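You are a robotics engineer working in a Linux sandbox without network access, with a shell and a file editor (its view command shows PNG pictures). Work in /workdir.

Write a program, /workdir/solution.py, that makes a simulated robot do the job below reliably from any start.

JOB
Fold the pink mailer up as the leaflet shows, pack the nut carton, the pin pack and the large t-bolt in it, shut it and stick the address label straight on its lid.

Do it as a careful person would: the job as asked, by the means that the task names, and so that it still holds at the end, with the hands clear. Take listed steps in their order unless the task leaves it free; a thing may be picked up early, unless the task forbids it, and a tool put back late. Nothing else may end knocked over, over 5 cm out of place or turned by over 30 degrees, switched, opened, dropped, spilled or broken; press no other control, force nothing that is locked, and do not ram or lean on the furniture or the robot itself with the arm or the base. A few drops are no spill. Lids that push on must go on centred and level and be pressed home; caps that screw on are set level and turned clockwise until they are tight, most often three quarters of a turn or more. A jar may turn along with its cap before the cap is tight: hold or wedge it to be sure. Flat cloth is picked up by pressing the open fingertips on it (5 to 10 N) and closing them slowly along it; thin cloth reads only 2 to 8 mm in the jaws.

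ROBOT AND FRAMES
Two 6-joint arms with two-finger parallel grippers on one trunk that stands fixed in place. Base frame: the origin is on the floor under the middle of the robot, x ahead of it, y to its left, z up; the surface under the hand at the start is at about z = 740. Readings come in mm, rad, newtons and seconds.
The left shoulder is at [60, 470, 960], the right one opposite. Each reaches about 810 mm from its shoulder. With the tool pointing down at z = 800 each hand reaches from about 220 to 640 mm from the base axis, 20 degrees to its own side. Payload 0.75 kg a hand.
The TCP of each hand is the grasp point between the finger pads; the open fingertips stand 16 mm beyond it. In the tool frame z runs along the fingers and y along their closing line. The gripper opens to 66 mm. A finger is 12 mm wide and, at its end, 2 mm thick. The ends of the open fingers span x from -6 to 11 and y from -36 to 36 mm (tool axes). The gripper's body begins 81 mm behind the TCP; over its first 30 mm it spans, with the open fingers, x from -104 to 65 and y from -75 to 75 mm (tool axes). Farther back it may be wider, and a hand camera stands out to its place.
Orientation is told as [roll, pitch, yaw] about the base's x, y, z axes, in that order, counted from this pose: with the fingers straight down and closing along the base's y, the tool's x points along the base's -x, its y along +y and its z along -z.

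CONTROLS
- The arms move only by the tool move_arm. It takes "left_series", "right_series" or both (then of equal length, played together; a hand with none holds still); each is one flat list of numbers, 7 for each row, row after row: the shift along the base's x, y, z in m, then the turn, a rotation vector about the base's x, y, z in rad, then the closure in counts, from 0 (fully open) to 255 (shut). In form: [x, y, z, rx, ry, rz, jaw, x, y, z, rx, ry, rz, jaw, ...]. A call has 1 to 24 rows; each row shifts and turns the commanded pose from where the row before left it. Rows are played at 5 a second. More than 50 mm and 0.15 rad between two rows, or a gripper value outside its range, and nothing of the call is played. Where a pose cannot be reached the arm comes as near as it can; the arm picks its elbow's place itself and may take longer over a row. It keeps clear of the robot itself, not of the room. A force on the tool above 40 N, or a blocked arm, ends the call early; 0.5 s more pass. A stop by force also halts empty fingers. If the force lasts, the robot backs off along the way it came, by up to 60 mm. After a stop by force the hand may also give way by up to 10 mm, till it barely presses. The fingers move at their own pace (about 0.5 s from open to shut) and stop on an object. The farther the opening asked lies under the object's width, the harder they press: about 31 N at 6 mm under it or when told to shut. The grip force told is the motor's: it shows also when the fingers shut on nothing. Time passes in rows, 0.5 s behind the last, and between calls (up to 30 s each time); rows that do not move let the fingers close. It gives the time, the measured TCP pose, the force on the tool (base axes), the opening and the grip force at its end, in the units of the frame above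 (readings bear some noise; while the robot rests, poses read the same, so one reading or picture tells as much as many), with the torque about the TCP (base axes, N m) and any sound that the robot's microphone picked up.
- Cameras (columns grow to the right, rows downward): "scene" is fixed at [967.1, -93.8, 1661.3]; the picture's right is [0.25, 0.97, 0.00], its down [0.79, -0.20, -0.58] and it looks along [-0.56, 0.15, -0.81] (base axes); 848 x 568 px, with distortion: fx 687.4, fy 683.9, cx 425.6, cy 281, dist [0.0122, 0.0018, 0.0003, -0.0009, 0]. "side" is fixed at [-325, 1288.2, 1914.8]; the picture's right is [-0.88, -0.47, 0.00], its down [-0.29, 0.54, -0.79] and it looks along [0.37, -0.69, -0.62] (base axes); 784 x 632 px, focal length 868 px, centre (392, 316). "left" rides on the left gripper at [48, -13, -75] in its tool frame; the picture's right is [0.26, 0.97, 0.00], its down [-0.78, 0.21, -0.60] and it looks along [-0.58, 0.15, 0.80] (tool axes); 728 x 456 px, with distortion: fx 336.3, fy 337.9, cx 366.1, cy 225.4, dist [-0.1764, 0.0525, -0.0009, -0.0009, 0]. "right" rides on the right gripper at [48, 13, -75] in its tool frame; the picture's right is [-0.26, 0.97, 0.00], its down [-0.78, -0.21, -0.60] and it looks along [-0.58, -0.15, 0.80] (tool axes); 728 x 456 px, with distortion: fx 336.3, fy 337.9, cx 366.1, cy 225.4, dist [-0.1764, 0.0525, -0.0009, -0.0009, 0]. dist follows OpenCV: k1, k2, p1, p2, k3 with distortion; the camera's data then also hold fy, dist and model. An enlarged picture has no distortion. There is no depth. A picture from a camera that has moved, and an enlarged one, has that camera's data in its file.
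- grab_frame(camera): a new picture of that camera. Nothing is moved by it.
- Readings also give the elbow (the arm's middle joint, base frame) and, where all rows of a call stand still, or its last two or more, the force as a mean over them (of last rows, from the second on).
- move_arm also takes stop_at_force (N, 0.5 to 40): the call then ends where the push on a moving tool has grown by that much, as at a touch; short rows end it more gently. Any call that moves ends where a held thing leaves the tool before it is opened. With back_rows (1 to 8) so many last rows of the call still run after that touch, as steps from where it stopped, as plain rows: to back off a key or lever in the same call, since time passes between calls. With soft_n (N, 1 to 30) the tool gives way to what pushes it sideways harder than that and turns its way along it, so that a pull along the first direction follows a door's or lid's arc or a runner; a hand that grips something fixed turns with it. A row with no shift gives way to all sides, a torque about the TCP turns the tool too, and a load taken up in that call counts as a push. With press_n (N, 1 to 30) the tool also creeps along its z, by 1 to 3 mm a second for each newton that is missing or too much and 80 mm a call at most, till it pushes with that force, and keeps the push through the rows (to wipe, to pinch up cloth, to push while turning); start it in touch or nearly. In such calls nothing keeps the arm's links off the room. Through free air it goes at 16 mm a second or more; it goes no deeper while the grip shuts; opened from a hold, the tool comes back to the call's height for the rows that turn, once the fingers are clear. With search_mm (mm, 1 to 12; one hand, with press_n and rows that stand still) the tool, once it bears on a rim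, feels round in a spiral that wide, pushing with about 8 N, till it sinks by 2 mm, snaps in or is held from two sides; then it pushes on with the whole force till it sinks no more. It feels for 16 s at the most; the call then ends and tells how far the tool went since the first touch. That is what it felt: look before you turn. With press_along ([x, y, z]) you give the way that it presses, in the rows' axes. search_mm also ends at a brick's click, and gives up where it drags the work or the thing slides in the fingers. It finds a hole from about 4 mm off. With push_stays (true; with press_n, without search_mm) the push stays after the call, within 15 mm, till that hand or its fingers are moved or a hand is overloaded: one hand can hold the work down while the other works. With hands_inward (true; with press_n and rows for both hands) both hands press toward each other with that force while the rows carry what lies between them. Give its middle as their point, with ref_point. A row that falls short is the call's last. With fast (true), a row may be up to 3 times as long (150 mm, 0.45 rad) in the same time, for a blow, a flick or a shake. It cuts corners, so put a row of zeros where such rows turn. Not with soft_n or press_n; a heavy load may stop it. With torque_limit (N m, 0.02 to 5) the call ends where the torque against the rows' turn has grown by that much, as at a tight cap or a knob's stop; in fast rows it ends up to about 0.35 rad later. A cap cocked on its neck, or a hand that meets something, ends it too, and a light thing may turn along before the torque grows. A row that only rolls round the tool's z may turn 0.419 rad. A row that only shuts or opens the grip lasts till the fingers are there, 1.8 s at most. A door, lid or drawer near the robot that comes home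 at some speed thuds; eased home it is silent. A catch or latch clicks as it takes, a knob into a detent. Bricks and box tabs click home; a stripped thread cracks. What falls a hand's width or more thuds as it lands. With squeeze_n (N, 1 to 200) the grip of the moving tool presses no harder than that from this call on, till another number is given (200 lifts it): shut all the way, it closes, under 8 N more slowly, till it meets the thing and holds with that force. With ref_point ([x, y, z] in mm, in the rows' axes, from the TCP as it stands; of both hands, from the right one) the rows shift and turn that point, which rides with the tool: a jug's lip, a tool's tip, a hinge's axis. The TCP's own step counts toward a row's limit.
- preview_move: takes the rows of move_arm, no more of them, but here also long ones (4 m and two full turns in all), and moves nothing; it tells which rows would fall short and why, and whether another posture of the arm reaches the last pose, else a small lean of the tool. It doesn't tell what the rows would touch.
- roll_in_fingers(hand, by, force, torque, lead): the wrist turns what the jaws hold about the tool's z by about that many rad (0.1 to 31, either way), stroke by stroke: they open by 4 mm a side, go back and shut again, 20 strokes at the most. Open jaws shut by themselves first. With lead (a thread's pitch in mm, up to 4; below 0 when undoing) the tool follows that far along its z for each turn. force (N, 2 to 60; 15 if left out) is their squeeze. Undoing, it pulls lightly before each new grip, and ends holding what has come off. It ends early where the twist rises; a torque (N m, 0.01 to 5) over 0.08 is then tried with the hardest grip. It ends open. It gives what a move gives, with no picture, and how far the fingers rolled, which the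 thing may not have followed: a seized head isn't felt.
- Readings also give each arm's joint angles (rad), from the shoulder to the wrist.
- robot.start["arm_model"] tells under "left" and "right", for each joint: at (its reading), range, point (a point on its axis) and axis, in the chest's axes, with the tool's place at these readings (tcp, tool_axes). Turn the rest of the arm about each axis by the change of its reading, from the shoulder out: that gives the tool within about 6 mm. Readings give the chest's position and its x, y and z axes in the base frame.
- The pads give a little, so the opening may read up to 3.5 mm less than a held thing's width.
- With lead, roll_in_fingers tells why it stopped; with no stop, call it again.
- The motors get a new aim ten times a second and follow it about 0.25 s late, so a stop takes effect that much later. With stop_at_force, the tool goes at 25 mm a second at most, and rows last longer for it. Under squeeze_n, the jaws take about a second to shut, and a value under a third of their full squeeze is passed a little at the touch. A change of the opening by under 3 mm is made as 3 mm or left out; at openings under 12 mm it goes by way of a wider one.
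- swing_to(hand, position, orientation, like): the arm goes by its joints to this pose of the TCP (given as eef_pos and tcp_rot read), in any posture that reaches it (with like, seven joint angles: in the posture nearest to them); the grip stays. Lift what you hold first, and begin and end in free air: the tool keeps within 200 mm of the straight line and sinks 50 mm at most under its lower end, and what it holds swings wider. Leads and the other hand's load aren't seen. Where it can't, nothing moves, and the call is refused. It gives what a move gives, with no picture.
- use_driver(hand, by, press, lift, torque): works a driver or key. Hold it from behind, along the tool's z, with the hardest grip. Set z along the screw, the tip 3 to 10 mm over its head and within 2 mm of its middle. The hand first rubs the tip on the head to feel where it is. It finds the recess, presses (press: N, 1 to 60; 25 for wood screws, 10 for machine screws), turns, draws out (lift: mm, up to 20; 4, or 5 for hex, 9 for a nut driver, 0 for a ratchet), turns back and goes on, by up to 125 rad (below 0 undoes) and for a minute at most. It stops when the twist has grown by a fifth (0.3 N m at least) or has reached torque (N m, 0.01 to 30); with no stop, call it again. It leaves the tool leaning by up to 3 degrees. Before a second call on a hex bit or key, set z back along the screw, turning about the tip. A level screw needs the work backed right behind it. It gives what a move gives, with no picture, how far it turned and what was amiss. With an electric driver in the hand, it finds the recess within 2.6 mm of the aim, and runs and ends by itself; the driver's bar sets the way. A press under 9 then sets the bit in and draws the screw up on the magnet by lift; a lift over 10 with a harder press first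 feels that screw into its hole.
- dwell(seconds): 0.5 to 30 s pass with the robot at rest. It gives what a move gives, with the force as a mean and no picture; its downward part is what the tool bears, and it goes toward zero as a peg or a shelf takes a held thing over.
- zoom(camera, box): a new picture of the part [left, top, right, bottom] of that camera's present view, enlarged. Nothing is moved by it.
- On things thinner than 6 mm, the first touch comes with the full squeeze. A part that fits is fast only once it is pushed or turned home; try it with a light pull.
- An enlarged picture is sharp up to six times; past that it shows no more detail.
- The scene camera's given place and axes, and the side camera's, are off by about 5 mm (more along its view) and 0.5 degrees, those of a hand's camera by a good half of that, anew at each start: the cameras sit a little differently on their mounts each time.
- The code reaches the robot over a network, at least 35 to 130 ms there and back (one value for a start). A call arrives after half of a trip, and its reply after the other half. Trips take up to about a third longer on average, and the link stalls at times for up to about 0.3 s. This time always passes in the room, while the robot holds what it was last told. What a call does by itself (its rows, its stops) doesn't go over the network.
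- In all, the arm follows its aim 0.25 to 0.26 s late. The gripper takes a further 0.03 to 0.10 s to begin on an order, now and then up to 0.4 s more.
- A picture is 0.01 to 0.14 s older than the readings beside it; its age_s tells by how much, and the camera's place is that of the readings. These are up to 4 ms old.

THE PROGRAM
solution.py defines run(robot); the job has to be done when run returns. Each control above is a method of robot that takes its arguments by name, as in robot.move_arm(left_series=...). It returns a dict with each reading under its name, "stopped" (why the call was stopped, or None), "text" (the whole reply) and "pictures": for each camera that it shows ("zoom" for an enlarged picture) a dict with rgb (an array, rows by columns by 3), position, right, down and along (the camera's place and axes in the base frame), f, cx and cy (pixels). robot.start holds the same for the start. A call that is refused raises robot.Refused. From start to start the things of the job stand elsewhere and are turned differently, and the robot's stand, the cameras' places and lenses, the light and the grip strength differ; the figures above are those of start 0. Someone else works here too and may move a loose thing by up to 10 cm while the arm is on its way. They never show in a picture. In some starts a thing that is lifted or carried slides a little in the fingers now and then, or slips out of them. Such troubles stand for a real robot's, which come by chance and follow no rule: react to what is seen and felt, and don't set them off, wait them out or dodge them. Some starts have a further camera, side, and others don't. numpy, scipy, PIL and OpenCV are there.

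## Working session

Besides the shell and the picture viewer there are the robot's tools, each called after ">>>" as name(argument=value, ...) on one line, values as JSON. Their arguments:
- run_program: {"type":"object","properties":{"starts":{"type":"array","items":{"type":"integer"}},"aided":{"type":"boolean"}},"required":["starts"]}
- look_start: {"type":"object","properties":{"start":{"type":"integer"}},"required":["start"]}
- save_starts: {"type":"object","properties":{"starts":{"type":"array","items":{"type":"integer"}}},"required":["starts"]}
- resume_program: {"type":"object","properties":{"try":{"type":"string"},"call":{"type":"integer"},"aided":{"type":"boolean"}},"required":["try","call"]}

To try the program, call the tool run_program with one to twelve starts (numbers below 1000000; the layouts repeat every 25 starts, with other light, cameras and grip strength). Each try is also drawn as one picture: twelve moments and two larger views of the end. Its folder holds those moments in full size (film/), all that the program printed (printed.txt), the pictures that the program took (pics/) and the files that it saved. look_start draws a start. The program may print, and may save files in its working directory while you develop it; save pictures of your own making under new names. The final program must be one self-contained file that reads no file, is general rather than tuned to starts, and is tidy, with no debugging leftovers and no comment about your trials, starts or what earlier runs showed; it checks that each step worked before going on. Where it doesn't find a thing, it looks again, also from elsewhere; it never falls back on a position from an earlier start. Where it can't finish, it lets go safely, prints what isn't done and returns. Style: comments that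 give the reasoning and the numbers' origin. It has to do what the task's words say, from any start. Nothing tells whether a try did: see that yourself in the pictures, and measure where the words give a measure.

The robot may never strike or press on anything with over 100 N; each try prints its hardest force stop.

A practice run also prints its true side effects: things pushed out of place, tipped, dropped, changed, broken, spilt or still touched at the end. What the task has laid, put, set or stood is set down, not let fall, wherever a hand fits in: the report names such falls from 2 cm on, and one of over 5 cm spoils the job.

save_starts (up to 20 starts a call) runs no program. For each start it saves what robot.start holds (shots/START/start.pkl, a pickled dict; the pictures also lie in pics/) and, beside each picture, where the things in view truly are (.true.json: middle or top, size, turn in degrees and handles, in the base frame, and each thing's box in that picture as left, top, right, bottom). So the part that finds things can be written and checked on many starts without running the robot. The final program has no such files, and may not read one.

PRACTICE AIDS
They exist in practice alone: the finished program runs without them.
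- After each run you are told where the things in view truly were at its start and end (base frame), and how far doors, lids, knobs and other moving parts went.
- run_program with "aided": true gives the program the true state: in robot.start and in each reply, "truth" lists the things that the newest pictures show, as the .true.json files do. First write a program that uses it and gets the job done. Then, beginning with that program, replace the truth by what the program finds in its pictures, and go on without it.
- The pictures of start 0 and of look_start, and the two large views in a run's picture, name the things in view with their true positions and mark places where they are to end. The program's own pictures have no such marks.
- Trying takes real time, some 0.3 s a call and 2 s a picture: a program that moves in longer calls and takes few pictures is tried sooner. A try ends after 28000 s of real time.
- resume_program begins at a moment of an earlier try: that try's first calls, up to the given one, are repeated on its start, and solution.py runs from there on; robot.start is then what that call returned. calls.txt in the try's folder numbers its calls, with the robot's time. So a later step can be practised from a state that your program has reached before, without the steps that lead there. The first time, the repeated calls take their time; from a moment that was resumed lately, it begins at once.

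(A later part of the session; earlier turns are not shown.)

```bash
cd /workdir; cat src/e_plan.py src/i_main.py src/z_dev.py
```

```text
# ---------------------------------------------------------------------------------------------
# Keeping clear. The hand is a set of solids measured on pictures of it, in the tool's x, its y and
# the distance behind the fingertips. Everything else is a cloud of points.
# ---------------------------------------------------------------------------------------------
HAND_BLOCKS = np.array([[(-25, -75, 87), (22, 75, 115)],  # rail
                        [(20, -25, 87), (64, 25, 110)],  # camera
                        [(-116, -23, 104), (-25, 23, 155)],  # bracket opposite the camera
                        [(-38, -36, 115), (36, 36, 245)]], float)  # wrist
FOREARM_RADIUS = 38.0
# The plate that the arms stand on overhangs the table up to x = 170; their feet taper upward from it.
PLATE = np.array([(x, y, z) for x, z in ((170, 775), (170, 803), (170, 833), (140, 833), (105, 833), (70, 833))
                  for y in range(-590, 591, 20)]
                 + [(60 + r * np.cos(a), y + r * np.sin(a), z) for r, z in ((85, 865), (70, 900), (55, 935))
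                    for a in np.linspace(-1.6, 1.6, 11) for y in (-470, 470)], float)


def finger_size(depth):
    return np.minimum(5.5 + 0.36 * depth, 28), np.minimum(1.5 + 0.45 * depth, 26)


def block_rims(low, high, step):
    (x0, y0, z0), (x1, y1, z1) = low, high
    ring = along_lines([(x0, y0), (x0, y1), (x1, y1), (x1, y0)], step)
    return np.vstack([np.column_stack([ring, np.full(len(ring), z)]) for z in np.linspace(z0, z1, int((z1 - z0) / 35) + 2)])


BODY_POINTS = np.vstack([block_rims(*block, 26) for block in HAND_BLOCKS])


def opening_at(jaw):
    return 66 * (1 - jaw / 255)


def hand_points(way):
    half = opening_at(way.jaw) / 2
    fingers = [(i * finger_size(d)[0], j * (half + finger_size(d)[1]), d)
               for d in (0, 14, 28, 42, 56, 70) for i in (-1, 0, 1) for j in (-1, 1)]
    return way.tip + (np.vstack([fingers, BODY_POINTS]) * (1, 1, -1)) @ way.axes.T


def hand_gap(way, points):
    """The least distance from the hand to the points; below 0 where one lies inside it."""
    p = (points - way.tip) @ way.axes * (1, 1, -1)
    p = p[(np.abs(p - (-26, 0, 122)) < (140, 125, 175)).all(1)]
    if not len(p):
        return 50.0
    out = np.maximum(HAND_BLOCKS[:, None, 0] - p, p - HAND_BLOCKS[:, None, 1])
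    gap = (np.linalg.norm(out.clip(0), axis=2) + out.max(2).clip(max=0)).min()
    wide, thick = finger_size(p[:, 2])
    fingers = np.max([0.94 * (np.abs(p[:, 0]) - wide), -p[:, 2], p[:, 2] - 88,
                      0.91 * (np.abs(p[:, 1]) - opening_at(way.jaw) / 2 - thick)], 0)
    return min(gap, fingers.min(), 50.0)


class Posed:
    """An arm at a waypoint."""

    def __init__(self, arm, way, q):
        self.way, self.q = way, q
        elbow, wrist = chain(arm.hand, q + arm.offsets)[:2]
        self.forearm = np.linspace(wrist, elbow, 9) + arm.shift
        self.points = hand_points(way)
        self.load = way.tip + arm.load @ way.axes.T

    def gap_to(self, points):
        if not len(points):
            return 50.0
        return min(hand_gap(self.way, points), cdist(self.forearm, points).min() - FOREARM_RADIUS,
                   cdist(self.load, points).min(initial=60) - 4)

    def gap_to_arm(self, other):
        if cdist(self.points[::7], other.points[::7]).min() > 110:
            return 50.0
        return min(self.gap_to(other.points), other.gap_to(self.points),
                   cdist(self.forearm, other.forearm).min() - 2 * FOREARM_RADIUS)


def posed_now(arm):
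    return Posed(arm, Way(*arm.pose(), arm.goal.jaw), arm.q)


def lack(have, want):
    """0 where there is as much as wanted, 1 where there is none; it goes on rising from there."""
    return (max(want - have, 0) / want) ** 2


def follow(arm, ways):
    """The arm at each of the waypoints, and a cost for the worst posture; None where it cannot follow."""
    path, cost = [], 0.0
    for way in ways:
        q = arm.joints_for(way.tip, way.axes, path[-1] if path else None)
        if q is None or (q < JOINT_MIN + 0.08).any() or (q > JOINT_MAX - 0.08).any():
            return None
        # A straight wrist or elbow makes the joints race.
        cost = max(cost, 6 * lack(q[4], 0.55) + 6 * lack(q[2] - 0.25, 0.55) + 0.05 * q[3] ** 2 + 0.01 * q[5] ** 2)
        path.append(q)
    return [Posed(arm, way, q) for way, q in zip(ways, path)], cost


class Choice:
    def __init__(self, cost, option, poses):
        self.cost, self.option, self.poses = cost, option, poses


def choices(rig, hand, options, stroke, card=(), others=(), count=1, limit=6.0):
    """The cheapest of the options (cost, option) for a stroke, given as stroke(option) -> waypoints.
    Cost is added for a poor posture and for coming near the table, the things on it, the given
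    points of card and the given poses of the other arm."""
    best, arm = [], rig[hand]
    for cost, option in sorted(options, key=lambda o: o[0]):
        if cost >= limit:
            break
        followed = follow(arm, stroke(option))
        if followed is None:
            continue
        poses, posture = followed
        cost += posture
        if cost < limit:
            cost += 8 * lack(min(p.points[36:, 2].min() for p in poses) - TABLE, 15)
            cost += 8 * lack(min(p.gap_to(rig.room) for p in poses), 15)
        if cost < limit and len(card):
            cost += 2 * lack(min(p.gap_to(card) for p in poses), 8)
        if cost < limit and others:
            cost += 8 * lack(min(p.gap_to_arm(o) for p in poses[::-1] for o in others), 25)
        if cost < limit:
            best = sorted(best + [Choice(cost, option, poses)], key=lambda c: c.cost)[:count]
            limit = best[-1].cost if len(best) == count else limit
    return best


def choose(*arguments, **named):
    return next(iter(choices(*arguments, **named)), None)


def best_hand(rig, options, stroke, card, what, limit=8.0):
    """The hand that does a stroke at the least cost, and how."""
    plans = {hand: choose(rig, hand, options, stroke, card, limit=limit) for hand in SIDE}
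    hand = min(SIDE, key=lambda h: plans[h].cost if plans[h] else np.inf)
    if not plans[hand]:
        raise Trouble(f'the hands cannot get at the {what}')
    PLAN(what, hand, plans[hand])
    return hand, plans[hand]


def best_pair(hands, firsts, second, what, limit=9.0):
    """The cheapest of: one of the hands, one of its choices firsts(hand), and a choice for the other
    hand, second(other, poses of the first, limit)."""
    best = None
    for hand, first in sorted(((h, c) for h in hands for c in firsts(h)), key=lambda each: each[1].cost):
        partner = second(other_hand(hand), first.poses, limit - first.cost) if first.cost < limit - 0.2 else None
        if partner:
            best, limit = (hand, first, partner), first.cost + partner.cost
    if best is None:
        raise Trouble(f'the hands cannot get at the {what}')
    PLAN(what, *best)
    return best


def other_hand(hand):
    return 'left' if hand == 'right' else 'right'


def travel(rig, hand, q, jaw=None, card=()):
    """Goes to the joint angles q through free air: straight in the joints where that is clear, else
    by way of higher places."""
    arm, other = rig[hand], posed_now(rig[other_hand(hand)])
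    jaw = arm.goal.jaw if jaw is None else jaw
    start = arm.joints_for(arm.goal.tip, arm.goal.axes, arm.q)
    start = arm.q if start is None else start

    def raised(q, by):
        tip, axes = arm.pose(q)
        for inward in (0.3, 0.7, 1.2):
            up = arm.joints_for(tip + by * (UP + inward * unit((shoulder(hand) - tip) * (0.3, 1, 0))), axes, q)
            if up is not None and (up > JOINT_MIN + 0.05).all() and (up < JOINT_MAX - 0.05).all():
                return up
        return q

    def poses_on(corners):
        poses = []
        for a, b in zip(corners, corners[1:]):
            (p0, a0), (p1, a1) = arm.pose(a), arm.pose(b)
            count = int(max(np.linalg.norm(p1 - p0) / 30, (np.abs(b - a) * (19, 19, 14, 9, 9, 9)).max())) + 1
            poses += [Posed(arm, Way(*arm.pose(x), jaw), x) for x in np.linspace(a, b, count + 1)[1:]]
        return poses

    def gaps(p):
        return vec(p.points[:, 2].min() - TABLE, p.gap_to(rig.room), p.gap_to_arm(other) - 10, p.gap_to(card) + 8)

    wanted = np.minimum(20, np.minimum(*[gaps(Posed(arm, Way(*arm.pose(x), jaw), x)) for x in (start, q)]) - 2)
    routes = [[], [raised(start, 50), raised(q, 50)], [raised(start, 120), raised(q, 120)],
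              [raised(start, 100), arm.lookout, raised(q, 100)], [raised(start, 190), raised(q, 190)]]
    best = None
    for route in routes:
        poses = poses_on([start, *route, q])
        spare = min((gaps(p) - wanted).min() for p in poses)
        if best is None or spare > best[0]:
            best = spare, poses
        if spare >= 0:
            break
    if best[0] < -12:
        raise Trouble(f'there is no clear way for the {hand} hand')
    rig.move({hand: [p.way for p in best[1]]}, step=48, firm=True)


def go_home(rig, hand, card=()):
    q = rig[hand].lookout
    if np.abs(q - rig[hand].q).max() > 0.1:
        travel(rig, hand, q, card=card)
    if rig[hand].goal.jaw != OPEN:
        rig.move({hand: Way(jaw=OPEN)}, rest=2)


# ---------------------------------------------------------------------------------------------
# Looking round.
# ---------------------------------------------------------------------------------------------
def arm_axes(hand, point, lean, swing=0.0, roll=0.0):
    """Tool axes told from the upright plane through the shoulder and a point."""
    d = point - shoulder(hand)
    return about_z(np.arctan2(d[1], d[0])) @ about_x(swing) @ about_y(-lean) @ DOWN_TOOL @ about_z(roll)


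def reach_toward(arm, tip, axes):
    """Joint angles for a pose, or for the nearest one on the way to the middle of the arm's reach."""
    middle = shoulder(arm.hand) + vec(270, -170 * SIDE[arm.hand], 30)
    for share in np.arange(0, 1.01, 0.04):
        q = arm.joints_for(tip + share * (middle - tip), axes)
        if q is not None and q[2] > 0.55 and q[4] > 0.3 and (q > JOINT_MIN + 0.1).all() and (q < JOINT_MAX - 0.1).all():
            return q
    raise Trouble(f'the {arm.hand} hand does not get near {np.round(tip)}')


def set_lookouts(rig, frame):
    """Each hand waits 235 mm to its side of the mailer, where its camera sees it between the open fingers."""
    for hand, s in SIDE.items():
        tip = vec(np.clip(frame.origin[0] - 30, 290, 360), frame.origin[1] + 235 * s, 950)
        rig[hand].lookout = reach_toward(rig[hand], tip, about_z(-1.4 * s) @ about_y(-0.42) @ DOWN_TOOL)


def look_down(rig, hand, point, distance, roll=0.0, card=()):
    """Sets a hand's camera so that it has the point in the upper part of its picture, clear of the fingers."""
    def stroke(option):
        axes = arm_axes(hand, point, *option)
        return [Way(point - axes @ (vec(42, 0, -91) + distance * vec(-0.24, 0, 0.97)), axes, OPEN)]

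    options = [(2 * (lean + 0.1) ** 2 + 2 * swing ** 2 + 0.3 * by ** 2, (lean, swing, roll + by))
               for lean in np.arange(-0.2, 0.9, 0.15) for swing in (-0.3, 0, 0.3) for by in (-0.7, 0, 0.7)]
    plan = choose(rig, hand, options, stroke, card, [posed_now(rig[other_hand(hand)])])
    if plan:
        travel(rig, hand, plan.poses[0].q, OPEN, card)
    return bool(plan)


# Tip (u, v, height) over the blank, then lean, swing and roll, for the left hand; mirrored for the right.
CALIBRATION_POSES = [((-40, 130, 230), 0.1, 0, -0.6), ((-60, 110, 150), 0.45, 0.3, -0.9), ((-40, 40, 140), 0.35, -0.3, 0),
                     ((60, 100, 130), 0.1, 0.25, 0.7), ((20, 190, 130), 0.55, -0.1, 0.2), ((-30, 120, 210), -0.1, -0.2, -0.3)]


def calibrate(rig):
    """Finds the blank, and fits the errors of both arms to pictures of it."""
    set_lookouts(rig, Frame(360, 0, 0))
    for hand in sorted(SIDE, key=lambda h: -rig[h].tcp[1] * SIDE[h]):
        go_home(rig, hand)
    blank, share = rough_blank([rig.look(name) for name in ('scene', *SIDE)])
    print('rough', blank.origin, np.degrees(blank.yaw), share)
    set_lookouts(rig, blank)
    go_home(rig, 'right')
    views = []
    for hand, s in SIDE.items():
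        arm = rig[hand]
        for pose in CALIBRATION_POSES + [None]:
            q = arm.lookout
            if pose:
                (u, v, z), lean, swing, roll = pose
                tip = blank(u, v * s, z)
                tip[0] = max(tip[0], 260)
                q = reach_toward(arm, tip, arm_axes(hand, tip, lean, swing * s, roll * s))
            travel(rig, hand, q, OPEN)
            told = Camera(rig.robot.grab_frame(camera=hand)['pictures'][hand])
            found = camera_from_blank(told, blank)
            KEEP_VIEW(hand, arm, told, found)
            if found:
                views.append((hand, (arm.q, arm.tcp, arm.tcp_axes), told, *found))
    blank, misfit = fit_arms(rig, views, blank)
    print('calibrated', len(views), misfit, blank.origin, np.degrees(blank.yaw))
    for arm in rig.arms.values():
        arm.goal = Way(*arm.pose(), OPEN)
        print(np.degrees(arm.offsets), arm.shift, arm.mount[:3], np.degrees(arm.mount[3:]))
    set_lookouts(rig, blank)
    return Mailer(blank)

import pickle, time, copy
np.set_printoptions(precision=1, suppress=True, linewidth=170)
class Spy:
    """dev wrapper: counts calls, keeps pictures, prints events"""
    def __init__(s, robot):
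        s._r=robot; s.start=robot.start; s.Refused=robot.Refused; s.n=0; s.log=[]; s.truth={}; s.t=0; s.tag=''; s.quiet=False
        s._truth(robot.start)
    def _truth(s,r):
        for t in r.get('truth') or []: s.truth[t['name'].replace('pink mailer ','')]=dict(t,call=s.n)
    def __getattr__(s,name):
        f=getattr(s._r,name)
        def g(**k):
            r=f(**k); s.n+=1; s._truth(r); s.t=r.get('time_s',s.t); s.last=r
            for l in r['text'].split('\n'):
                if any(x in l for x in('short','stopped','sound','hear','click','thud','slip','left the')) and name!='preview_move' and not s.start.get('mock'): print('   ! call',s.n,l[:150])
            return r
        return g
def dev_state(rig,**more):
    return dict(arms={h:{k:(dict(v.__dict__) if isinstance(v,Way) else v) for k,v in a.__dict__.items() if k!='eye'} for h,a in rig.arms.items()},**more)
def checkpoint(rig,name,**more):
    spy=rig.robot; print('== checkpoint',name,'call',spy.n,'t',spy.t)
    pickle.dump(dev_state(rig,n=spy.n,v=1,**more),open('cp_%s.pkl'%name,'wb'))
def restore(rig,st):
    for h,d in st['arms'].items():
        for k,v in d.items():
            if k=='goal': w=Way(); w.__dict__.update(v); v=w
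            if k!='lookout': setattr(rig[h],k,v)
    rig.robot.n=st['n']
    for a in rig.arms.values(): a.goal.tip=a.pose(a.aim-a.drag*a.play)[0] if st.get('v',0)==0 else a.goal.tip
def true_frame(spy):
    m=spy.truth['pink mailer']; return Frame(*m['centre'][:2],rad(m['yaw']+90))
def err(rig,h):
    a=rig[h]; p,R=a.pose(); return '%s dP %s dR %.1f F %s op %.1f'%(h[0],p-a.goal.tip,np.degrees(np.linalg.norm(turn_of(R@a.goal.axes.T))),a.force,a.opening)
def snap(rig,name,point,mm=130,cams=('scene',)):
    if rig.robot.start.get('mock'): return
    spy=rig.robot
    for cam in cams:
        if cam in SIDE: rgb=spy.grab_frame(camera=cam)['pictures'][cam]['rgb']
        else:
            c=Camera(CAMS[cam]); u=c.project(point); h=mm*c.focal[0]/((point-c.place)@c.axes[:,2]); H,W=c.rgb.shape[:2]; w=h*W/H
            l=np.clip(u[0]-w,0,W-2*w);t=np.clip(u[1]-h,0,H-2*h)
            rgb=spy.zoom(camera=cam,box=[int(x) for x in(l,t,l+2*w,t+2*h)])['pictures']['zoom']['rgb']
        cv2.imwrite('s_%03d_%s_%s.jpg'%(spy.n,name,cam),rgb[...,::-1])
CAMS={}
def angles(spy,fresh=3):
    ab=lambda n:n.replace('right ','R').replace('left ','L').replace(' wall','').replace('wall ','').replace('front','F').replace('back','B').replace(' ear','ear').replace('lid wing','wing')
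    m=spy.truth['pink mailer']
    return 'box %s yaw %d tilt %s | '%(m['centre'],m['yaw']+90,m['tilt'])+' '.join('%s=%d'%(ab(n),t['now']) for n,t in sorted(spy.truth.items()) if 'now' in t and t['call']>spy.n-fresh and abs(t['now'])>1.5 and not (HIDE[0] and abs(t['now']-90)<2.6 and not any(x in n for x in('lid','flap'))))
def leaning(hand,tip,lean,swing=0.,roll=0.):
    d=tip-shoulder(hand)
    return about_z(np.arctan2(d[1],d[0]))@about_x(swing)@about_y(-lean)@DOWN_TOOL@about_z(roll)
def begin(robot):
    robot=Spy(robot); rig=Rig(robot); restore(rig,STATE); CAMS.update(STATE['cams'])
    return robot,rig,Frame(*STATE['B'])

STATES={}; EXTRA={}
_move=Rig.move
def _logged(rig,*a,**k):
    STATES[rig.robot.n]=pickle.dumps(dev_state(rig,n=rig.robot.n,v=1,**{**{k:v for k,v in (STATE or {}).items() if k in('B','cams')},**EXTRA})); STATES['rig']=rig
    return _move(rig,*a,**k)
Rig.move=_logged
def dev(f):
    def run(robot):
        try: f(robot)
        finally:
            rig=STATES.pop('rig',None)
            if rig:
                STATES[rig.robot.n]=pickle.dumps(dev_state(rig,n=rig.robot.n,v=1,**{**{k:v for k,v in (STATE or {}).items() if k in('B','cams')},**EXTRA}))
                pickle.dump(STATES,open('states.pkl','wb')); print('last call',rig.robot.n)
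    return run

TN={'front':'front wall','back':'back wall','lid':'lid','flap':'tuck flap'}
for _s in SIDE: TN.update({_s+' front ear':_s+' front ear',_s+' back ear':_s+' back ear',_s+' outer':_s+' outer wall',_s+' top':_s+' wall top',_s+' inner':_s+' inner wall',_s+' wing':_s+' lid wing'})
def true_mailer(spy,old=None):
    A=dict(old.angles) if old else dict.fromkeys(PANELS,0.)
    for k,n in TN.items():
        if n in spy.truth: A[k]=spy.truth[n]['now']
    m=spy.truth['pink mailer']; return Mailer(Frame(*m['centre'][:2],rad(m['yaw']+90)),A)
def DBG(rig,name,mm=150,cams=('scene',),at=(0,0,30)):
    spy=rig.robot; snap(rig,name.replace(' ','-'),true_frame(spy)(*at),mm,cams); print('  ',spy.n,name,angles(spy,len(cams)),'|',*[err(rig,h) for h in SIDE if rig[h].goal.tip[2]<TABLE+170 and VERB[0]])
def dev_room(rig):
    T=rig.robot.truth; pts=[PLATE]
    if 'address label' in T:
        t=T['address label']; F=Frame(*t['centre'][:2],rad(t['yaw'])); pts.append(F(block_rims((-60,-12,0),(60,102,62),15)))
    rig.room=np.vstack(pts)

def calib_scene(rig,B):
    if rig.robot.start.get('mock'): return
    c=rig.look('scene'); f=camera_from_blank(c,B)[0]; EXTRA['scene']=(f.place-c.place,f.axes@c.axes.T)
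def scene_cam(rig,point=None,mm=260):
    spy=rig.robot; d,R=EXTRA.get('scene') or STATE['scene']; EXTRA['scene']=(d,R)
    if point is None: c=rig.look('scene')
    else:
        c=Camera(CAMS['scene']); u=c.project(point); h=mm*c.focal[0]/((point-c.place)@c.axes[:,2]); H,W=c.rgb.shape[:2]; w=h*W/H
        l=np.clip(u[0]-w,0,W-2*w);t=np.clip(u[1]-h,0,H-2*h)
        c=Camera(spy.zoom(camera='scene',box=[int(x) for x in(l,t,l+2*w,t+2*h)])['pictures']['zoom'])
    return c.at(c.place+d,R@c.axes)
def survey_flat(rig,B,name='sv'):
    if rig.robot.start.get('mock'): return B
    cam=scene_cam(rig,B(50,0,0),200); pink,light=pinkness(cam.rgb); x=vec(*B.origin[:2],B.yaw)
    cv2.imwrite('s_%03d_%s.jpg'%(rig.robot.n,name),cam.rgb[...,::-1])
    for reach in(24,12,6,3):
        F=Frame(*x); P=F(OUTLINE+CARD*UP); ok=cam.shows(P); p,px,n=find_edges(cam,pink,light,P[ok],F.way(OUTWARD)[ok],reach); L=F.local(p)
        f=least_squares(lambda x:((cam.project(Frame(*x)(L))-px)*n).sum(1),x,loss='cauchy',f_scale=max(reach/6,.5),x_scale=[1,1,.01]); x=f.x
    print('   survey',x[:2],'%.2f'%np.degrees(x[2]),'hits',(abs(f.fun)<1).sum(),'|',angles(rig.robot,1)); EXTRA['B']=tuple(x); return Frame(*x)

NSTEP=[2]
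def STEP(rig,hand,ways,name,n=None,**k):
    """dev: play the ways in parts, with a picture and the true angles after each"""
    for part in np.array_split(np.arange(len(ways)),n or NSTEP[0]):
        rig.move({hand:[ways[i] for i in part]},**k); DBG(rig,name)
def refresh(rig,M,name='sv',home=True):
    if home:
        for h in SIDE: go_home(rig,h,M.cloud())
    B=survey_flat(rig,M.frame,name)
    if rig.robot.start.get('mock'): return M
    all_truth(rig)
    M=Mailer(B,true_mailer(rig.robot,M).angles); EXTRA['angles']=M.angles
    if home and KEEP[0]:
        pts=np.vstack([M.cloud(),M.point('base',RIMS['base'])]); cams=[rig.look_at(h,pts) for h in SIDE]
        for h,c in zip(SIDE,cams): cv2.imwrite('h_%03d_%s.jpg'%(rig.robot.n,h),c.rgb[...,::-1])
        pickle.dump(dict(cams=[(c.picture,c.place,c.axes) for c in cams],B=(*B.origin[:2],B.yaw),angles=M.angles),open('view_%03d.pkl'%rig.robot.n,'wb'))
    return M
KEEP=[1]
def resume(robot):
    robot,rig,B=begin(robot); robot.grab_frame(camera='scene'); dev_room(rig)
    if 'scene' not in STATE: calib_scene(rig,B)
    else: EXTRA['scene']=STATE['scene']
    M=Mailer(B,STATE.get('angles')); EXTRA['angles']=M.angles
    return robot,rig,M
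VERB=[1]
def all_truth(rig):
    """dev: zoom on parts so that the truth lists every panel"""
    spy=rig.robot; B=true_frame(spy)
    for p in((-60,0,30),(150,0,30)):
        c=Camera(CAMS['scene']); u=c.project(B(*p)); H,W=c.rgb.shape[:2]
        spy.zoom(camera='scene',box=[int(x) for x in np.clip((u[0]-75,u[1]-50,u[0]+75,u[1]+50),0,(W,H,W,H))])
_choices=choices
def choices(rig,hand,options,stroke,card=(),others=(),count=1,limit=6.0):
    r=_choices(rig,hand,options,stroke,card,others,count,limit)
    if (not r and len(options)<40 and WHY[0]) or WHY[0]>1:
        for c,o in options[:40]:
            W=stroke(o); f=follow(rig[hand],W)
            if f is None: print('  why',hand,np.round(np.hstack(o),2).tolist(),'no reach',[(lambda q:None if q is None else int(np.argmax((q<JOINT_MIN+.08)|(q>JOINT_MAX-.08))) if ((q<JOINT_MIN+.08)|(q>JOINT_MAX-.08)).any() else '.')(rig[hand].joints_for(w.tip,w.axes)) for w in W]); continue
            P=f[0]; I=lambda x:np.array(x).astype(int)
            print('  why',hand,np.round(np.hstack(o),2).tolist(),'post %.1f'%f[1],'table',int(min(p.points[36:,2].min() for p in P)-TABLE),'room',I([p.gap_to(rig.room) for p in P]).min(),'card',I([p.gap_to(card) for p in P]),'arm',I([min([p.gap_to_arm(x) for x in others] or [50]) for p in P]))
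    return r
WHY=[1]
def survey(rig,M,hands=SIDE):
    for h in hands: go_home(rig,h,M.cloud())
    if rig.robot.start.get('mock'): return M
    rig.robot.grab_frame(camera='scene'); all_truth(rig); T=true_mailer(rig.robot,M); B=T.frame; B=Frame(B.origin[0]-2,B.origin[1],B.yaw)
    if np.linalg.norm(B.origin-M.frame.origin)<1.6 and abs(B.yaw-M.frame.yaw)<.013: B=M.frame
    M=Mailer(B,T.angles); EXTRA['angles']=M.angles; EXTRA['B']=(*B.origin[:2],B.yaw); print('   seen',rig.robot.n,angles(rig.robot,3))
    if hands and KEEP[0]:
        pts=np.vstack([M.cloud(),M.point('base',RIMS['base'])]); cams=[rig.look_at(h,pts) for h in hands]
        for h,c in zip(hands,cams): cv2.imwrite('h_%03d_%s.jpg'%(rig.robot.n,h),c.rgb[...,::-1])
        pickle.dump(dict(cams=[(c.picture,c.place,c.axes) for c in cams],B=(*B.origin[:2],B.yaw),angles=M.angles),open('view_%03d.pkl'%rig.robot.n,'wb'))
    return M
def true_item(rig,item):
    t=rig.robot.truth[item.name]; yaw=rad(t['yaw']-90)
    return Frame(t['centre'][0]-1,t['centre'][1],yaw,t['foot_top_z'][0])
HIDE=[0]
def LDBG(rig,name,mm=60,cams=('side','scene')):
    spy=rig.robot; tip=rig['right'].pose()[0]; snap(rig,name,tip+(12,0,-12),mm,[c for c in cams if c in CAMS or c in SIDE]); t=spy.truth.get('address label')
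    print('  ',spy.n,name,t and (t['call']>spy.n-len(cams),t['centre'],t['size'],t['yaw']+90,t['tilt'],t['foot_top_z']),'tip',tip,err(rig,'right'))
def LSTEP(rig,hand,ways,name,**k):
    rig.move({hand:ways},**k); LDBG(rig,name)
def true_label(rig):
    t=rig.robot.truth['address label']; F=Frame(*t['centre'][:2],rad(t['yaw']+90),LABEL_LEVEL); return Frame(*F(-42.6,.6,0)[:2],F.yaw,LABEL_LEVEL)
VIEWS=[]
def KEEP_VIEW(hand,arm,told,found): VIEWS.append((hand,(arm.q,arm.tcp,arm.tcp_axes),told.picture,bool(found)))
def pk(c): return (c.picture,c.place,c.axes)
def PLAN(what,hand,*plans): print('  plan',what,hand[0],*[(np.round(np.hstack(c.option),2).tolist(),round(float(c.cost),2)) for c in plans])
```

```bash
cd /workdir; cat src/f_fold.py
```

```text
# ---------------------------------------------------------------------------------------------
# Folding.
# ---------------------------------------------------------------------------------------------
def leaning_axes(lean, closing):
    """Tool axes with the hand's body leaning over by the level vector `lean` (its length in rad)."""
    return tool_axes(-turn(np.cross(UP, lean)) @ UP, closing)


def axes_across(closing, sideways, flip):
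    """Tool axes for fingers that close exactly along `closing` and point as far down as that lets
    them, then swung by `sideways` about that line. flip (+1 or -1) is one of the two ways round."""
    closing = unit(closing)
    level = unit(np.cross(UP, closing))
    return tool_axes(np.cross(level, closing) * np.cos(sideways) - level * np.sin(sideways), flip * closing)


def finger_way(point, axes, finger, opening, order=None, push=(0, 0, 0)):
    """The waypoint that sets the lower corner of one fingertip (+1 or -1 along the tool's y) at a point."""
    corner = axes[:, 1] * finger * opening / 2 - axes[:, 0] * 5.5 * np.clip(axes[2, 0] / 0.05, -1, 1)
    return Way(point - corner, axes, jaw_for(opening if order is None else order), push, np.cross(corner, push))


def pair_way(first, second, sideways, flip, order=None, push=(0, 0, 0)):
    """The waypoint that sets the two fingertips at two points."""
    opening = np.linalg.norm(first - second)
    return Way((first + second) / 2, axes_across(first - second, sideways, flip),
               jaw_for(opening if order is None else order), push)


def backed_off(way, by):
    return Way(way.tip + by * UP, way.axes, way.jaw)


def swings(most, step=0.2):
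    """Options (cost, (sideways, flip)) for axes_across; upright is cheapest."""
    return [(s * s, (s, flip)) for s in np.arange(-most, most + 0.01, step) for flip in (1, -1)]


class Press:
    """Holds the mailer by pressing shut fingertips on one of the spots (u, v) of the flat card;
    v counts toward the side of the hand that holds."""
    force = 20

    def __init__(self, mailer, spots):
        self.mailer, self.spots, self.touched = mailer, spots, []

    def options(self, hand):
        return [(0.15 * i + 0.6 * lean ** 2 + 0.2 * bearing ** 2, (spot, lean, bearing, yaw))
                for i, spot in enumerate((u, v * SIDE[hand]) for u, v in self.spots) for lean in (0.15, 0.35, 0.55, 0.75)
                for bearing in (-0.9, -0.45, 0, 0.45, 0.9) for yaw in np.arange(8) * np.pi / 4]

    def stroke(self, hand, option):
        spot, lean, bearing, yaw = option
        point = self.mailer.frame(*spot, CARD)
        toward = about_z(bearing) @ unit((shoulder(hand) - point) * (1, 1, 0))
        way = finger_way(point, leaning_axes(lean * toward, about_z(yaw) @ toward), 0, 0)
        return [backed_off(way, 40), way]

    def take(self, rig, hand, way):
        rig.move({hand: backed_off(way, 6)}, step=15)
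        rig.settle([hand], 2.5, 1)
        rig.move({hand: [way, Way(push=-self.force * UP)]}, step=4, free=False, rest=1)

    def release(self, rig, hand):
        way = rig[hand].goal
        rig.move({hand: [Way(), backed_off(way, 8)]}, step=4, free=False)
        rig.move({hand: backed_off(way, 40)})


class Pinch:
    """Holds the mailer by pinching a standing panel at one of the spots (u, v) and pressing it down."""
    force = 12

    def __init__(self, mailer, name, spots, opening=30, touched=(), centre=None):
        self.mailer, self.name, self.spots, self.opening = mailer, name, spots, opening
        self.touched, self.centre = [name, *touched], centre

    def options(self, hand):
        return [(0.15 * i + 0.6 * cost, (spot, swing)) for i, spot in enumerate(self.spots) for cost, swing in swings(0.8)]

    def stroke(self, hand, option):
        spot, swing = option
        normal = self.mailer.placing(self.name)[0][:, 2]
        way = Way(self.mailer.point(self.name, flat(spot)), axes_across(normal, *swing), jaw_for(self.opening))
        return [backed_off(way, by) for by in (55, 36, 18, 0)]

    def take(self, rig, hand, way):
        rig.move({hand: way}, step=12, squeeze_n=30)
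        rig.settle([hand], 1.5, 2)
        rig.move({hand: [Way(jaw=SHUT)] * 5}, free=False)
        bear(rig, hand, way.tip if self.centre is None else self.centre, self.force)

    def release(self, rig, hand):
        let_go(rig, hand, self.opening)


def with_holder(rig, hands, mailer, name, options, stroke, hold, angles, touched=()):
    """Plans a stroke of one of the hands that takes a panel through the given angles, sets the other
    hand on the mailer and brings the first to the stroke's start. Gives that hand and its option."""
    card, rest = mailer.cloud(), mailer.cloud([*family(name), *hold.touched, *touched])
    swept = np.vstack([mailer.bent({name: a}).cloud(hold.touched) for a in angles])

    def partner(holder, poses, limit):
        return choose(rig, holder, hold.options(holder), lambda o: hold.stroke(holder, o), swept, poses, limit=limit)

    hand, work, grip = best_pair(hands, lambda h: choices(rig, h, options, stroke, rest, count=8), partner, name)
    holder = other_hand(hand)
    if min(p.gap_to_arm(posed_now(rig[hand])) for p in grip.poses) < 30:
        go_home(rig, hand, card)
    travel(rig, holder, grip.poses[0].q, grip.poses[0].way.jaw, card)
    hold.take(rig, holder, grip.poses[-1].way)
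    travel(rig, hand, work.poses[0].q, work.poses[0].way.jaw, card)
    return hand, work.option


class Crease:
    """Places in the plane across a crease that lies on the table, at a distance `along` it."""

    def __init__(self, mailer, name, along=0.0):
        _, point, out, _ = PANELS[name]
        self.out = mailer.frame.way(*out, 0)
        self.line = np.cross(UP, self.out)
        self.origin = mailer.frame(flat(point)) + along * self.line

    def ray(self, angle):
        return self.out * np.cos(rad(angle)) + UP * np.sin(rad(angle))

    def at(self, angle, radius):
        return self.origin + radius * self.ray(angle)


def pinch_lift(rig, mailer, name, length, places, behind, end, squeeze):
    """Raises a panel that lies flat. One finger presses the card down just behind the crease, the
    other closes on the cut edge, and the hand rolls over the first with the edge stuck to the second."""
    press = 1.8 * squeeze * -UP

    def ways(option):
        along, (sideways, flip) = option
        crease = Crease(mailer, name, along)
        pivot = crease.at(0, -behind) + CARD / 2 * UP

        def way(tilt, opening, order=None, push=(0, 0, 0)):
            return finger_way(pivot, axes_across(crease.ray(tilt), sideways, flip), -flip, opening, order, push)

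        # The outer finger stands a card's thickness lower, and bears 4 N.
        tilt, order = -np.degrees(CARD / 66), length + behind - 15
        rest, standing, closed = way(tilt, 66), way(tilt, 66, 66, press), way(tilt, length + behind, order, press)
        for w in standing, closed:
            w.push, w.twist = w.push - 4 * UP, w.twist + np.cross(33 * crease.out, -4 * UP)
        lift = []
        for angle in np.r_[0, 2, np.arange(5, end + 1, 5)]:
            edge = crease.at(angle, length) - pivot
            tilt, span = np.degrees(np.arctan2(edge[2], edge @ crease.out)) - 0.7, np.linalg.norm(edge)
            lift.append(way(tilt, span, order, press))
        release = [way(tilt, span + 4, None, press)] * 3 + [way(tilt, span + 4), backed_off(way(tilt, span + 4), 12)]
        return [backed_off(rest, 45), backed_off(rest, 5)], [rest, standing], [closed] * 5, lift, release

    def stroke(option):
        land, down, _, lift, release = ways(option)
        return [land[0], down[0], lift[len(lift) // 2], release[-1]]

    options = [(0.1 * i + cost, (along, swing)) for i, along in enumerate(places) for cost, swing in swings(0.6)]
    card = mailer.cloud()
    hand, plan = best_hand(rig, options, stroke, mailer.cloud(leave_out=[name]), name)
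    go_home(rig, other_hand(hand), card)
    land, down, close, lift, release = ways(plan.option)
    travel(rig, hand, plan.poses[0].q, OPEN, card)
    rig.move({hand: land[1]}, step=12, squeeze_n=squeeze)
    rig.settle([hand])
    rig.move({hand: down}, step=3, free=False, rest=1)
    rig.move({hand: close}, free=False)
    print('   closed', err(rig, hand), rig.reply[hand + '_gripper_force'])
    rig.move({hand: lift}, step=4, free=False, rest=5)
    DBG(rig, 'lift ' + name)
    rig.move({hand: release}, step=6, free=False)
    rig.move({hand: backed_off(release[-1], 60)})


def sweep(rig, mailer, name, places, hold, path, angles, turn_at, seconds):
    """Pushes a raised panel over with the inner face of the trailing finger. path(crease) gives
    (place of that fingertip, opening, lean of the hand, push)."""
    def ways(option):
        along, (sideways, flip) = option
        crease = Crease(mailer, name, along)
        return [finger_way(point, axes_across(crease.ray(-lean), sideways, flip), flip, opening, push=push)
                for point, opening, lean, push in path(crease)]

    def stroke(option):
        way = ways(option)
        return [backed_off(way[0], 45), *way[::3], backed_off(way[-1], 30)]

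    options = [(0.1 * i + 2 * cost, (along, swing)) for i, along in enumerate(places) for cost, swing in swings(0.6)]
    hand, option = with_holder(rig, SIDE, mailer, name, options, stroke, hold, angles)
    way = ways(option)
    rig.move({hand: way[0]}, step=12)
    rig.settle([hand], 1.5, 2)
    STEP(rig, hand, way[1:turn_at], name, step=12, free=False)
    if seconds:
        rig.robot.dwell(seconds=seconds)
    rig.move({hand: way[turn_at:]}, step=16, free=False)
    rig.move({hand: backed_off(way[-1], 45)})
    hold.release(rig, other_hand(hand))


def fold_over(rig, mailer, name, length, places, spots, end, seconds, inset=12):
    """Folds a raised panel right over, since a crease keeps only about half of its bend."""
    start = mailer.angles[name]
    depth = min(inset, length * np.sin(rad(start)) - 3)

    def path(crease):
        yield crease.at(start, length) - depth * UP + 7 * crease.out, 66, 10, np.zeros(3)
        for a in np.linspace(start, 90, 9):
            yield (crease.at(a, length) - np.interp(a, (start, 70), (depth, inset)) * UP, np.interp(a, (50, 90), (66, 30)),
                   np.interp(a, (50, 90), (10, 3)), -np.interp(a, (30, 70), (4, 1)) * crease.out)
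        for a in np.linspace(100, end, 8):
            yield (crease.at(a, length - inset) + np.interp(a, (120, 180), (0, CARD * 1.5)) * UP, 24, 3,
                   np.interp(a, (160, 178), (length / 25, 4)) * crease.ray(a + 90))
        for a in np.linspace(end, 75, 6):
            yield crease.at(a, length - inset) + CARD * 1.5 * UP, np.interp(a, (75, 110), (36, 24)), 3, np.zeros(3)

    sweep(rig, mailer, name, places, Press(mailer, spots), path, np.linspace(start, end, 5), 18, seconds)


def fold_front_ear(rig, hand, mailer):
    """One finger stays outside the standing front wall while the other swings round the corner and
    pinches the ear against the wall's inside."""
    s, name = SIDE[hand], hand + ' front ear'
    mailer = mailer.bent({'front': 82})

    def place(inward, beyond):
        return mailer.point('front', (-53.5 - 31, s * (83.7 + beyond), CARD / 2 + inward))

    behind = 40 * np.sin(rad(min(mailer.angles[name], 0))) - 23
    pairs = [((behind, 30), (-22, -32)), ((0, 30), (-20, -28)), ((18, 22), (-16, -26)), ((28, 6), (-12, -26)),
             ((27, -11), (-7, -26)), ((17, -23), (-3, -26)), ((8, -26), (-1, -26))]

    def ways(option):
        lean, flip = option
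        level = [pair_way(place(*a), place(*b), 0, flip) for a, b in pairs]
        return [Way(w.tip, turn(np.cross(UP, lean * mailer.frame.way(0, s, 0))) @ w.axes, w.jaw) for w in level]

    def stroke(option):
        way = ways(option)
        return [backed_off(way[0], 45), *way[::2], backed_off(way[-1], 45)]

    hold = Pinch(mailer.bent({'front': 80}), 'front', [(-98, -v * s) for v in (45, 35, 55)], 24)
    options = [(lean + 4 * lean ** 2, (lean, flip)) for lean in (0, 0.15, 0.3) for flip in (1, -1)]
    way = ways(with_holder(rig, [hand], mailer, name, options, stroke, hold, (0, 90))[1])
    rig.move({hand: way[0]}, step=15, squeeze_n=20)
    STEP(rig, hand, way[1:] + [Way(jaw=SHUT)] * 5, name, step=14, free=False)
    rig.move({hand: way[-1:1:-1]}, step=16, free=False)
    rig.move({hand: backed_off(way[2], 45)})
    hold.release(rig, other_hand(hand))


def ear_way(mailer, hand, angle, lean, flip, jaw=SHUT):
    """The waypoint for a grip on a back ear with the back wall at an angle; lean is toward the front."""
    name = hand + ' back ear'
    point = mailer.bent({'back': angle}).point(name, flat((53.5 + 40, SIDE[hand] * (83.7 + 22))))
    return Way(point, axes_across(mailer.frame.way(0, 1, 0), rad(lean), flip), jaw)


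def raise_back(rig, hand, mailer):
    """Takes the back wall up by its ear and keeps hold of it. The hand has to turn with the wall and
    cannot turn a whole right angle, so it takes the wall part of the way, lets it set and grips anew."""
    s = SIDE[hand]
    hold = Press(mailer, [(-10, 110), (-10, 30)])

    def ways(option):
        first, last, flip = option
        start = mailer.angles['back']
        return [ear_way(mailer, hand, start + by, first + by, flip) for by in np.linspace(0, min(last - first, 89 - start), 9)]

    def stroke(option):
        way = ways(option)
        return [Way(way[0].tip - 55 * way[0].axes[:, 2], way[0].axes, jaw_for(26)), *way[::2]]

    options = [(0.03 * (60 - last + first), (first, last, flip)) for first in (-10, 0, 10) for last in (50, 40) for flip in (1, -1)]
    _, option = with_holder(rig, [hand], mailer, 'back', options, stroke, hold, (0, 45, 90))
    for _ in range(5):
        first, last, flip = option
        rest = 89 - mailer.angles['back']
        way = ways((max(first, last - rest), last, flip))
        rig.move({hand: Way(way[0].tip, way[0].axes, jaw_for(26))}, step=14, squeeze_n=40)
        rig.settle([hand], 1.2, 2)
        rig.move({hand: [Way(jaw=SHUT)] * 5}, free=False)
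        STEP(rig, hand, way[1:], 'back', n=1, step=14, free=False)
        if rest <= last - first:
            break
        rig.robot.dwell(seconds=5)
        rig.move({hand: Way(jaw=jaw_for(26))}, rest=4)
        mailer = survey(rig, mailer.bent({'back': 0.6 * (mailer.angles['back'] + last - first)}), [])
    bear(rig, hand, mailer.frame(45, 40 * s, 0), 10)
    hold.release(rig, other_hand(hand))
    return mailer.bent({'back': 89})


def bear(rig, hand, point, force):
    """Makes a hand that grips the mailer press it on the table, with the load centred at the point."""
    push = -force * UP
    rig.move({hand: Way(push=push, twist=np.cross(point - rig[hand].goal.tip, push))}, free=False, rest=2)


def roll_side(rig, hand, mailer):
    """Stands a side up and rolls its inner wall in over the ears. The other hand holds the mailer."""
    crease = Crease(mailer, hand + ' outer', 18 * SIDE[hand])
    start = mailer.angles[hand + ' top'] + mailer.angles[hand + ' inner']

    def on_inner(outer, fold, length):
        return (crease.at(outer, 57.5) + 5 * crease.ray(outer + np.clip(fold - 30, 0, 90)) + length * crease.ray(outer + fold)
                + CARD / 2 * crease.ray(outer + fold - 90))

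    def ways(option):
        sideways, flip = option

        def way(finger, point, opening, lean, order=None, push=(0, 0, 0)):
            return finger_way(point, axes_across(crease.ray(-lean), sideways, flip), finger * flip, opening, order, push)

        lift = [way(1, on_inner(0, start, 57) - min(12, 57 * np.sin(rad(start)) - 3) * UP + 7 * crease.out, 66, 10)]
        lift += [way(1, on_inner(32 * t, start + (50 - start) * t, 57) - 13 * UP, 66, 10, push=-(3 - 2 * t) * crease.out)
                 for t in np.linspace(0, 1, 9)]
        grip = [way(1, on_inner(32, 50, 44), opening, 8) for opening in (44, 22, CARD)] + [Way(jaw=SHUT)] * 4
        stand = [way(1, on_inner(a, np.interp(a, (32, 90), (50, 3)), 43), CARD, np.interp(a, (32, 90), (8, 0)), 0)
                 for a in np.linspace(38, 90, 8)]
        leave = [way(1, on_inner(90, 3, 43) + 12 * crease.out, 24, 0), way(1, on_inner(70, 8, 43) + 5 * UP, 40, 4),
                 way(1, on_inner(52, 8, 55) + 5 * crease.out, 40, 8), way(1, on_inner(52, 8, 57) + 32 * UP + 15 * crease.out, 40, 10),
                 way(-1, on_inner(52, 8, 57) + 25 * UP + 22 * crease.out, 40, 10), way(-1, on_inner(52, 8, 45) + 25 * crease.out, 40, 10)]
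        roll = [way(-1, on_inner(*at), 40, lean) for *at, lean in
                ((60, 15, 22, 12), (75, 20, 15, 15), (88, 28, 13, 18), (90, 40, 15, 20), (90, 55, 19, 20), (90, 70, 23, 20))]
        for fold in np.linspace(85, 178, 10):
            point, lean = on_inner(90, fold, np.interp(fold, (85, 125, 178), (27, 36, 42))), np.interp(fold, (110, 170), (20, 2))
            gap = CARD / 2 + np.interp(fold, (85, 110), (6, 0))
            roll.append(way(-1, point, ((crease.origin - point) @ crease.out + gap) / np.cos(rad(lean)), lean))
        return lift, grip, stand, leave, roll

    def stroke(option):
        lift, _, stand, leave, roll = ways(option)
        return [backed_off(lift[0], 60), lift[0], lift[-1], stand[-1], leave[-1], *roll[3::2]]

    card = mailer.cloud(family(hand + ' outer') + [hand + ' front ear', hand + ' back ear'])
    plan = choose(rig, hand, swings(0.4, 0.1), stroke, card, [posed_now(rig[other_hand(hand)])], limit=12)
    if not plan:
        raise Trouble(f'the {hand} hand cannot get at its side wall')
    PLAN('side', hand, plan)
    lift, grip, stand, leave, roll = ways(plan.option)
    travel(rig, hand, plan.poses[0].q, OPEN, mailer.cloud())
    rig.move({hand: lift[0]}, step=12, squeeze_n=10)
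    rig.settle([hand], 1.5, 2)
    STEP(rig, hand, lift[1:] + grip, 'lift', n=1, step=12, free=False)
    STEP(rig, hand, stand, 'stand', n=1, step=12, free=False)
    rig.robot.dwell(seconds=6)
    STEP(rig, hand, leave, 'leave', n=1, step=20, free=False, squeeze_n=40)
    clicks = rig.clicks
    STEP(rig, hand, roll, 'roll', n=2, step=10, free=False)
    snap_tabs(rig, hand, mailer, plan.option, clicks)


def snap_tabs(rig, hand, mailer, swing, clicks):
    """Pinches the double wall and lets the fingers slide down it. The outer wall stands on the base,
    so only the inner one is dragged along, till its two tabs click into their slots."""
    s = SIDE[hand]
    axes = axes_across(mailer.frame.way(0, s, 0), *swing)
    high, low = (mailer.frame(-18, 83 * s, z) for z in (21, 11))
    rig.move({hand: [Way(jaw=SHUT)] * 5}, free=False)
    for squeeze in (12, 17, 10, 20):
        rig.move({hand: [Way(high, axes, jaw_for(10))] + [Way(jaw=SHUT)] * 7}, step=6, free=False, squeeze_n=squeeze)
        rig.move({hand: [Way(push=-1.2 * squeeze * UP), Way(low, push=-1.2 * squeeze * UP)]}, step=2, free=False, rest=2)
        DBG(rig, 'snap')
        if rig.clicks - clicks >= 2:
            rig.move({hand: [Way(push=-10 * UP)] * 3}, free=False, squeeze_n=30)
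            return bear(rig, hand, mailer.frame(-10, 55 * s, 0), 10)
        rig.move({hand: [Way()] * 2 + [Way(jaw=jaw_for(10))] * 4}, free=False)
    raise Trouble(f'the tabs of the {hand} wall do not click in')


def let_go(rig, hand, opening=26, away=55 * UP):
    way = rig[hand].goal
    rig.move({hand: [Way(), Way(), Way(jaw=jaw_for(opening))]}, free=False, rest=3)
    rig.move({hand: Way(way.tip + away)}, step=15)
```

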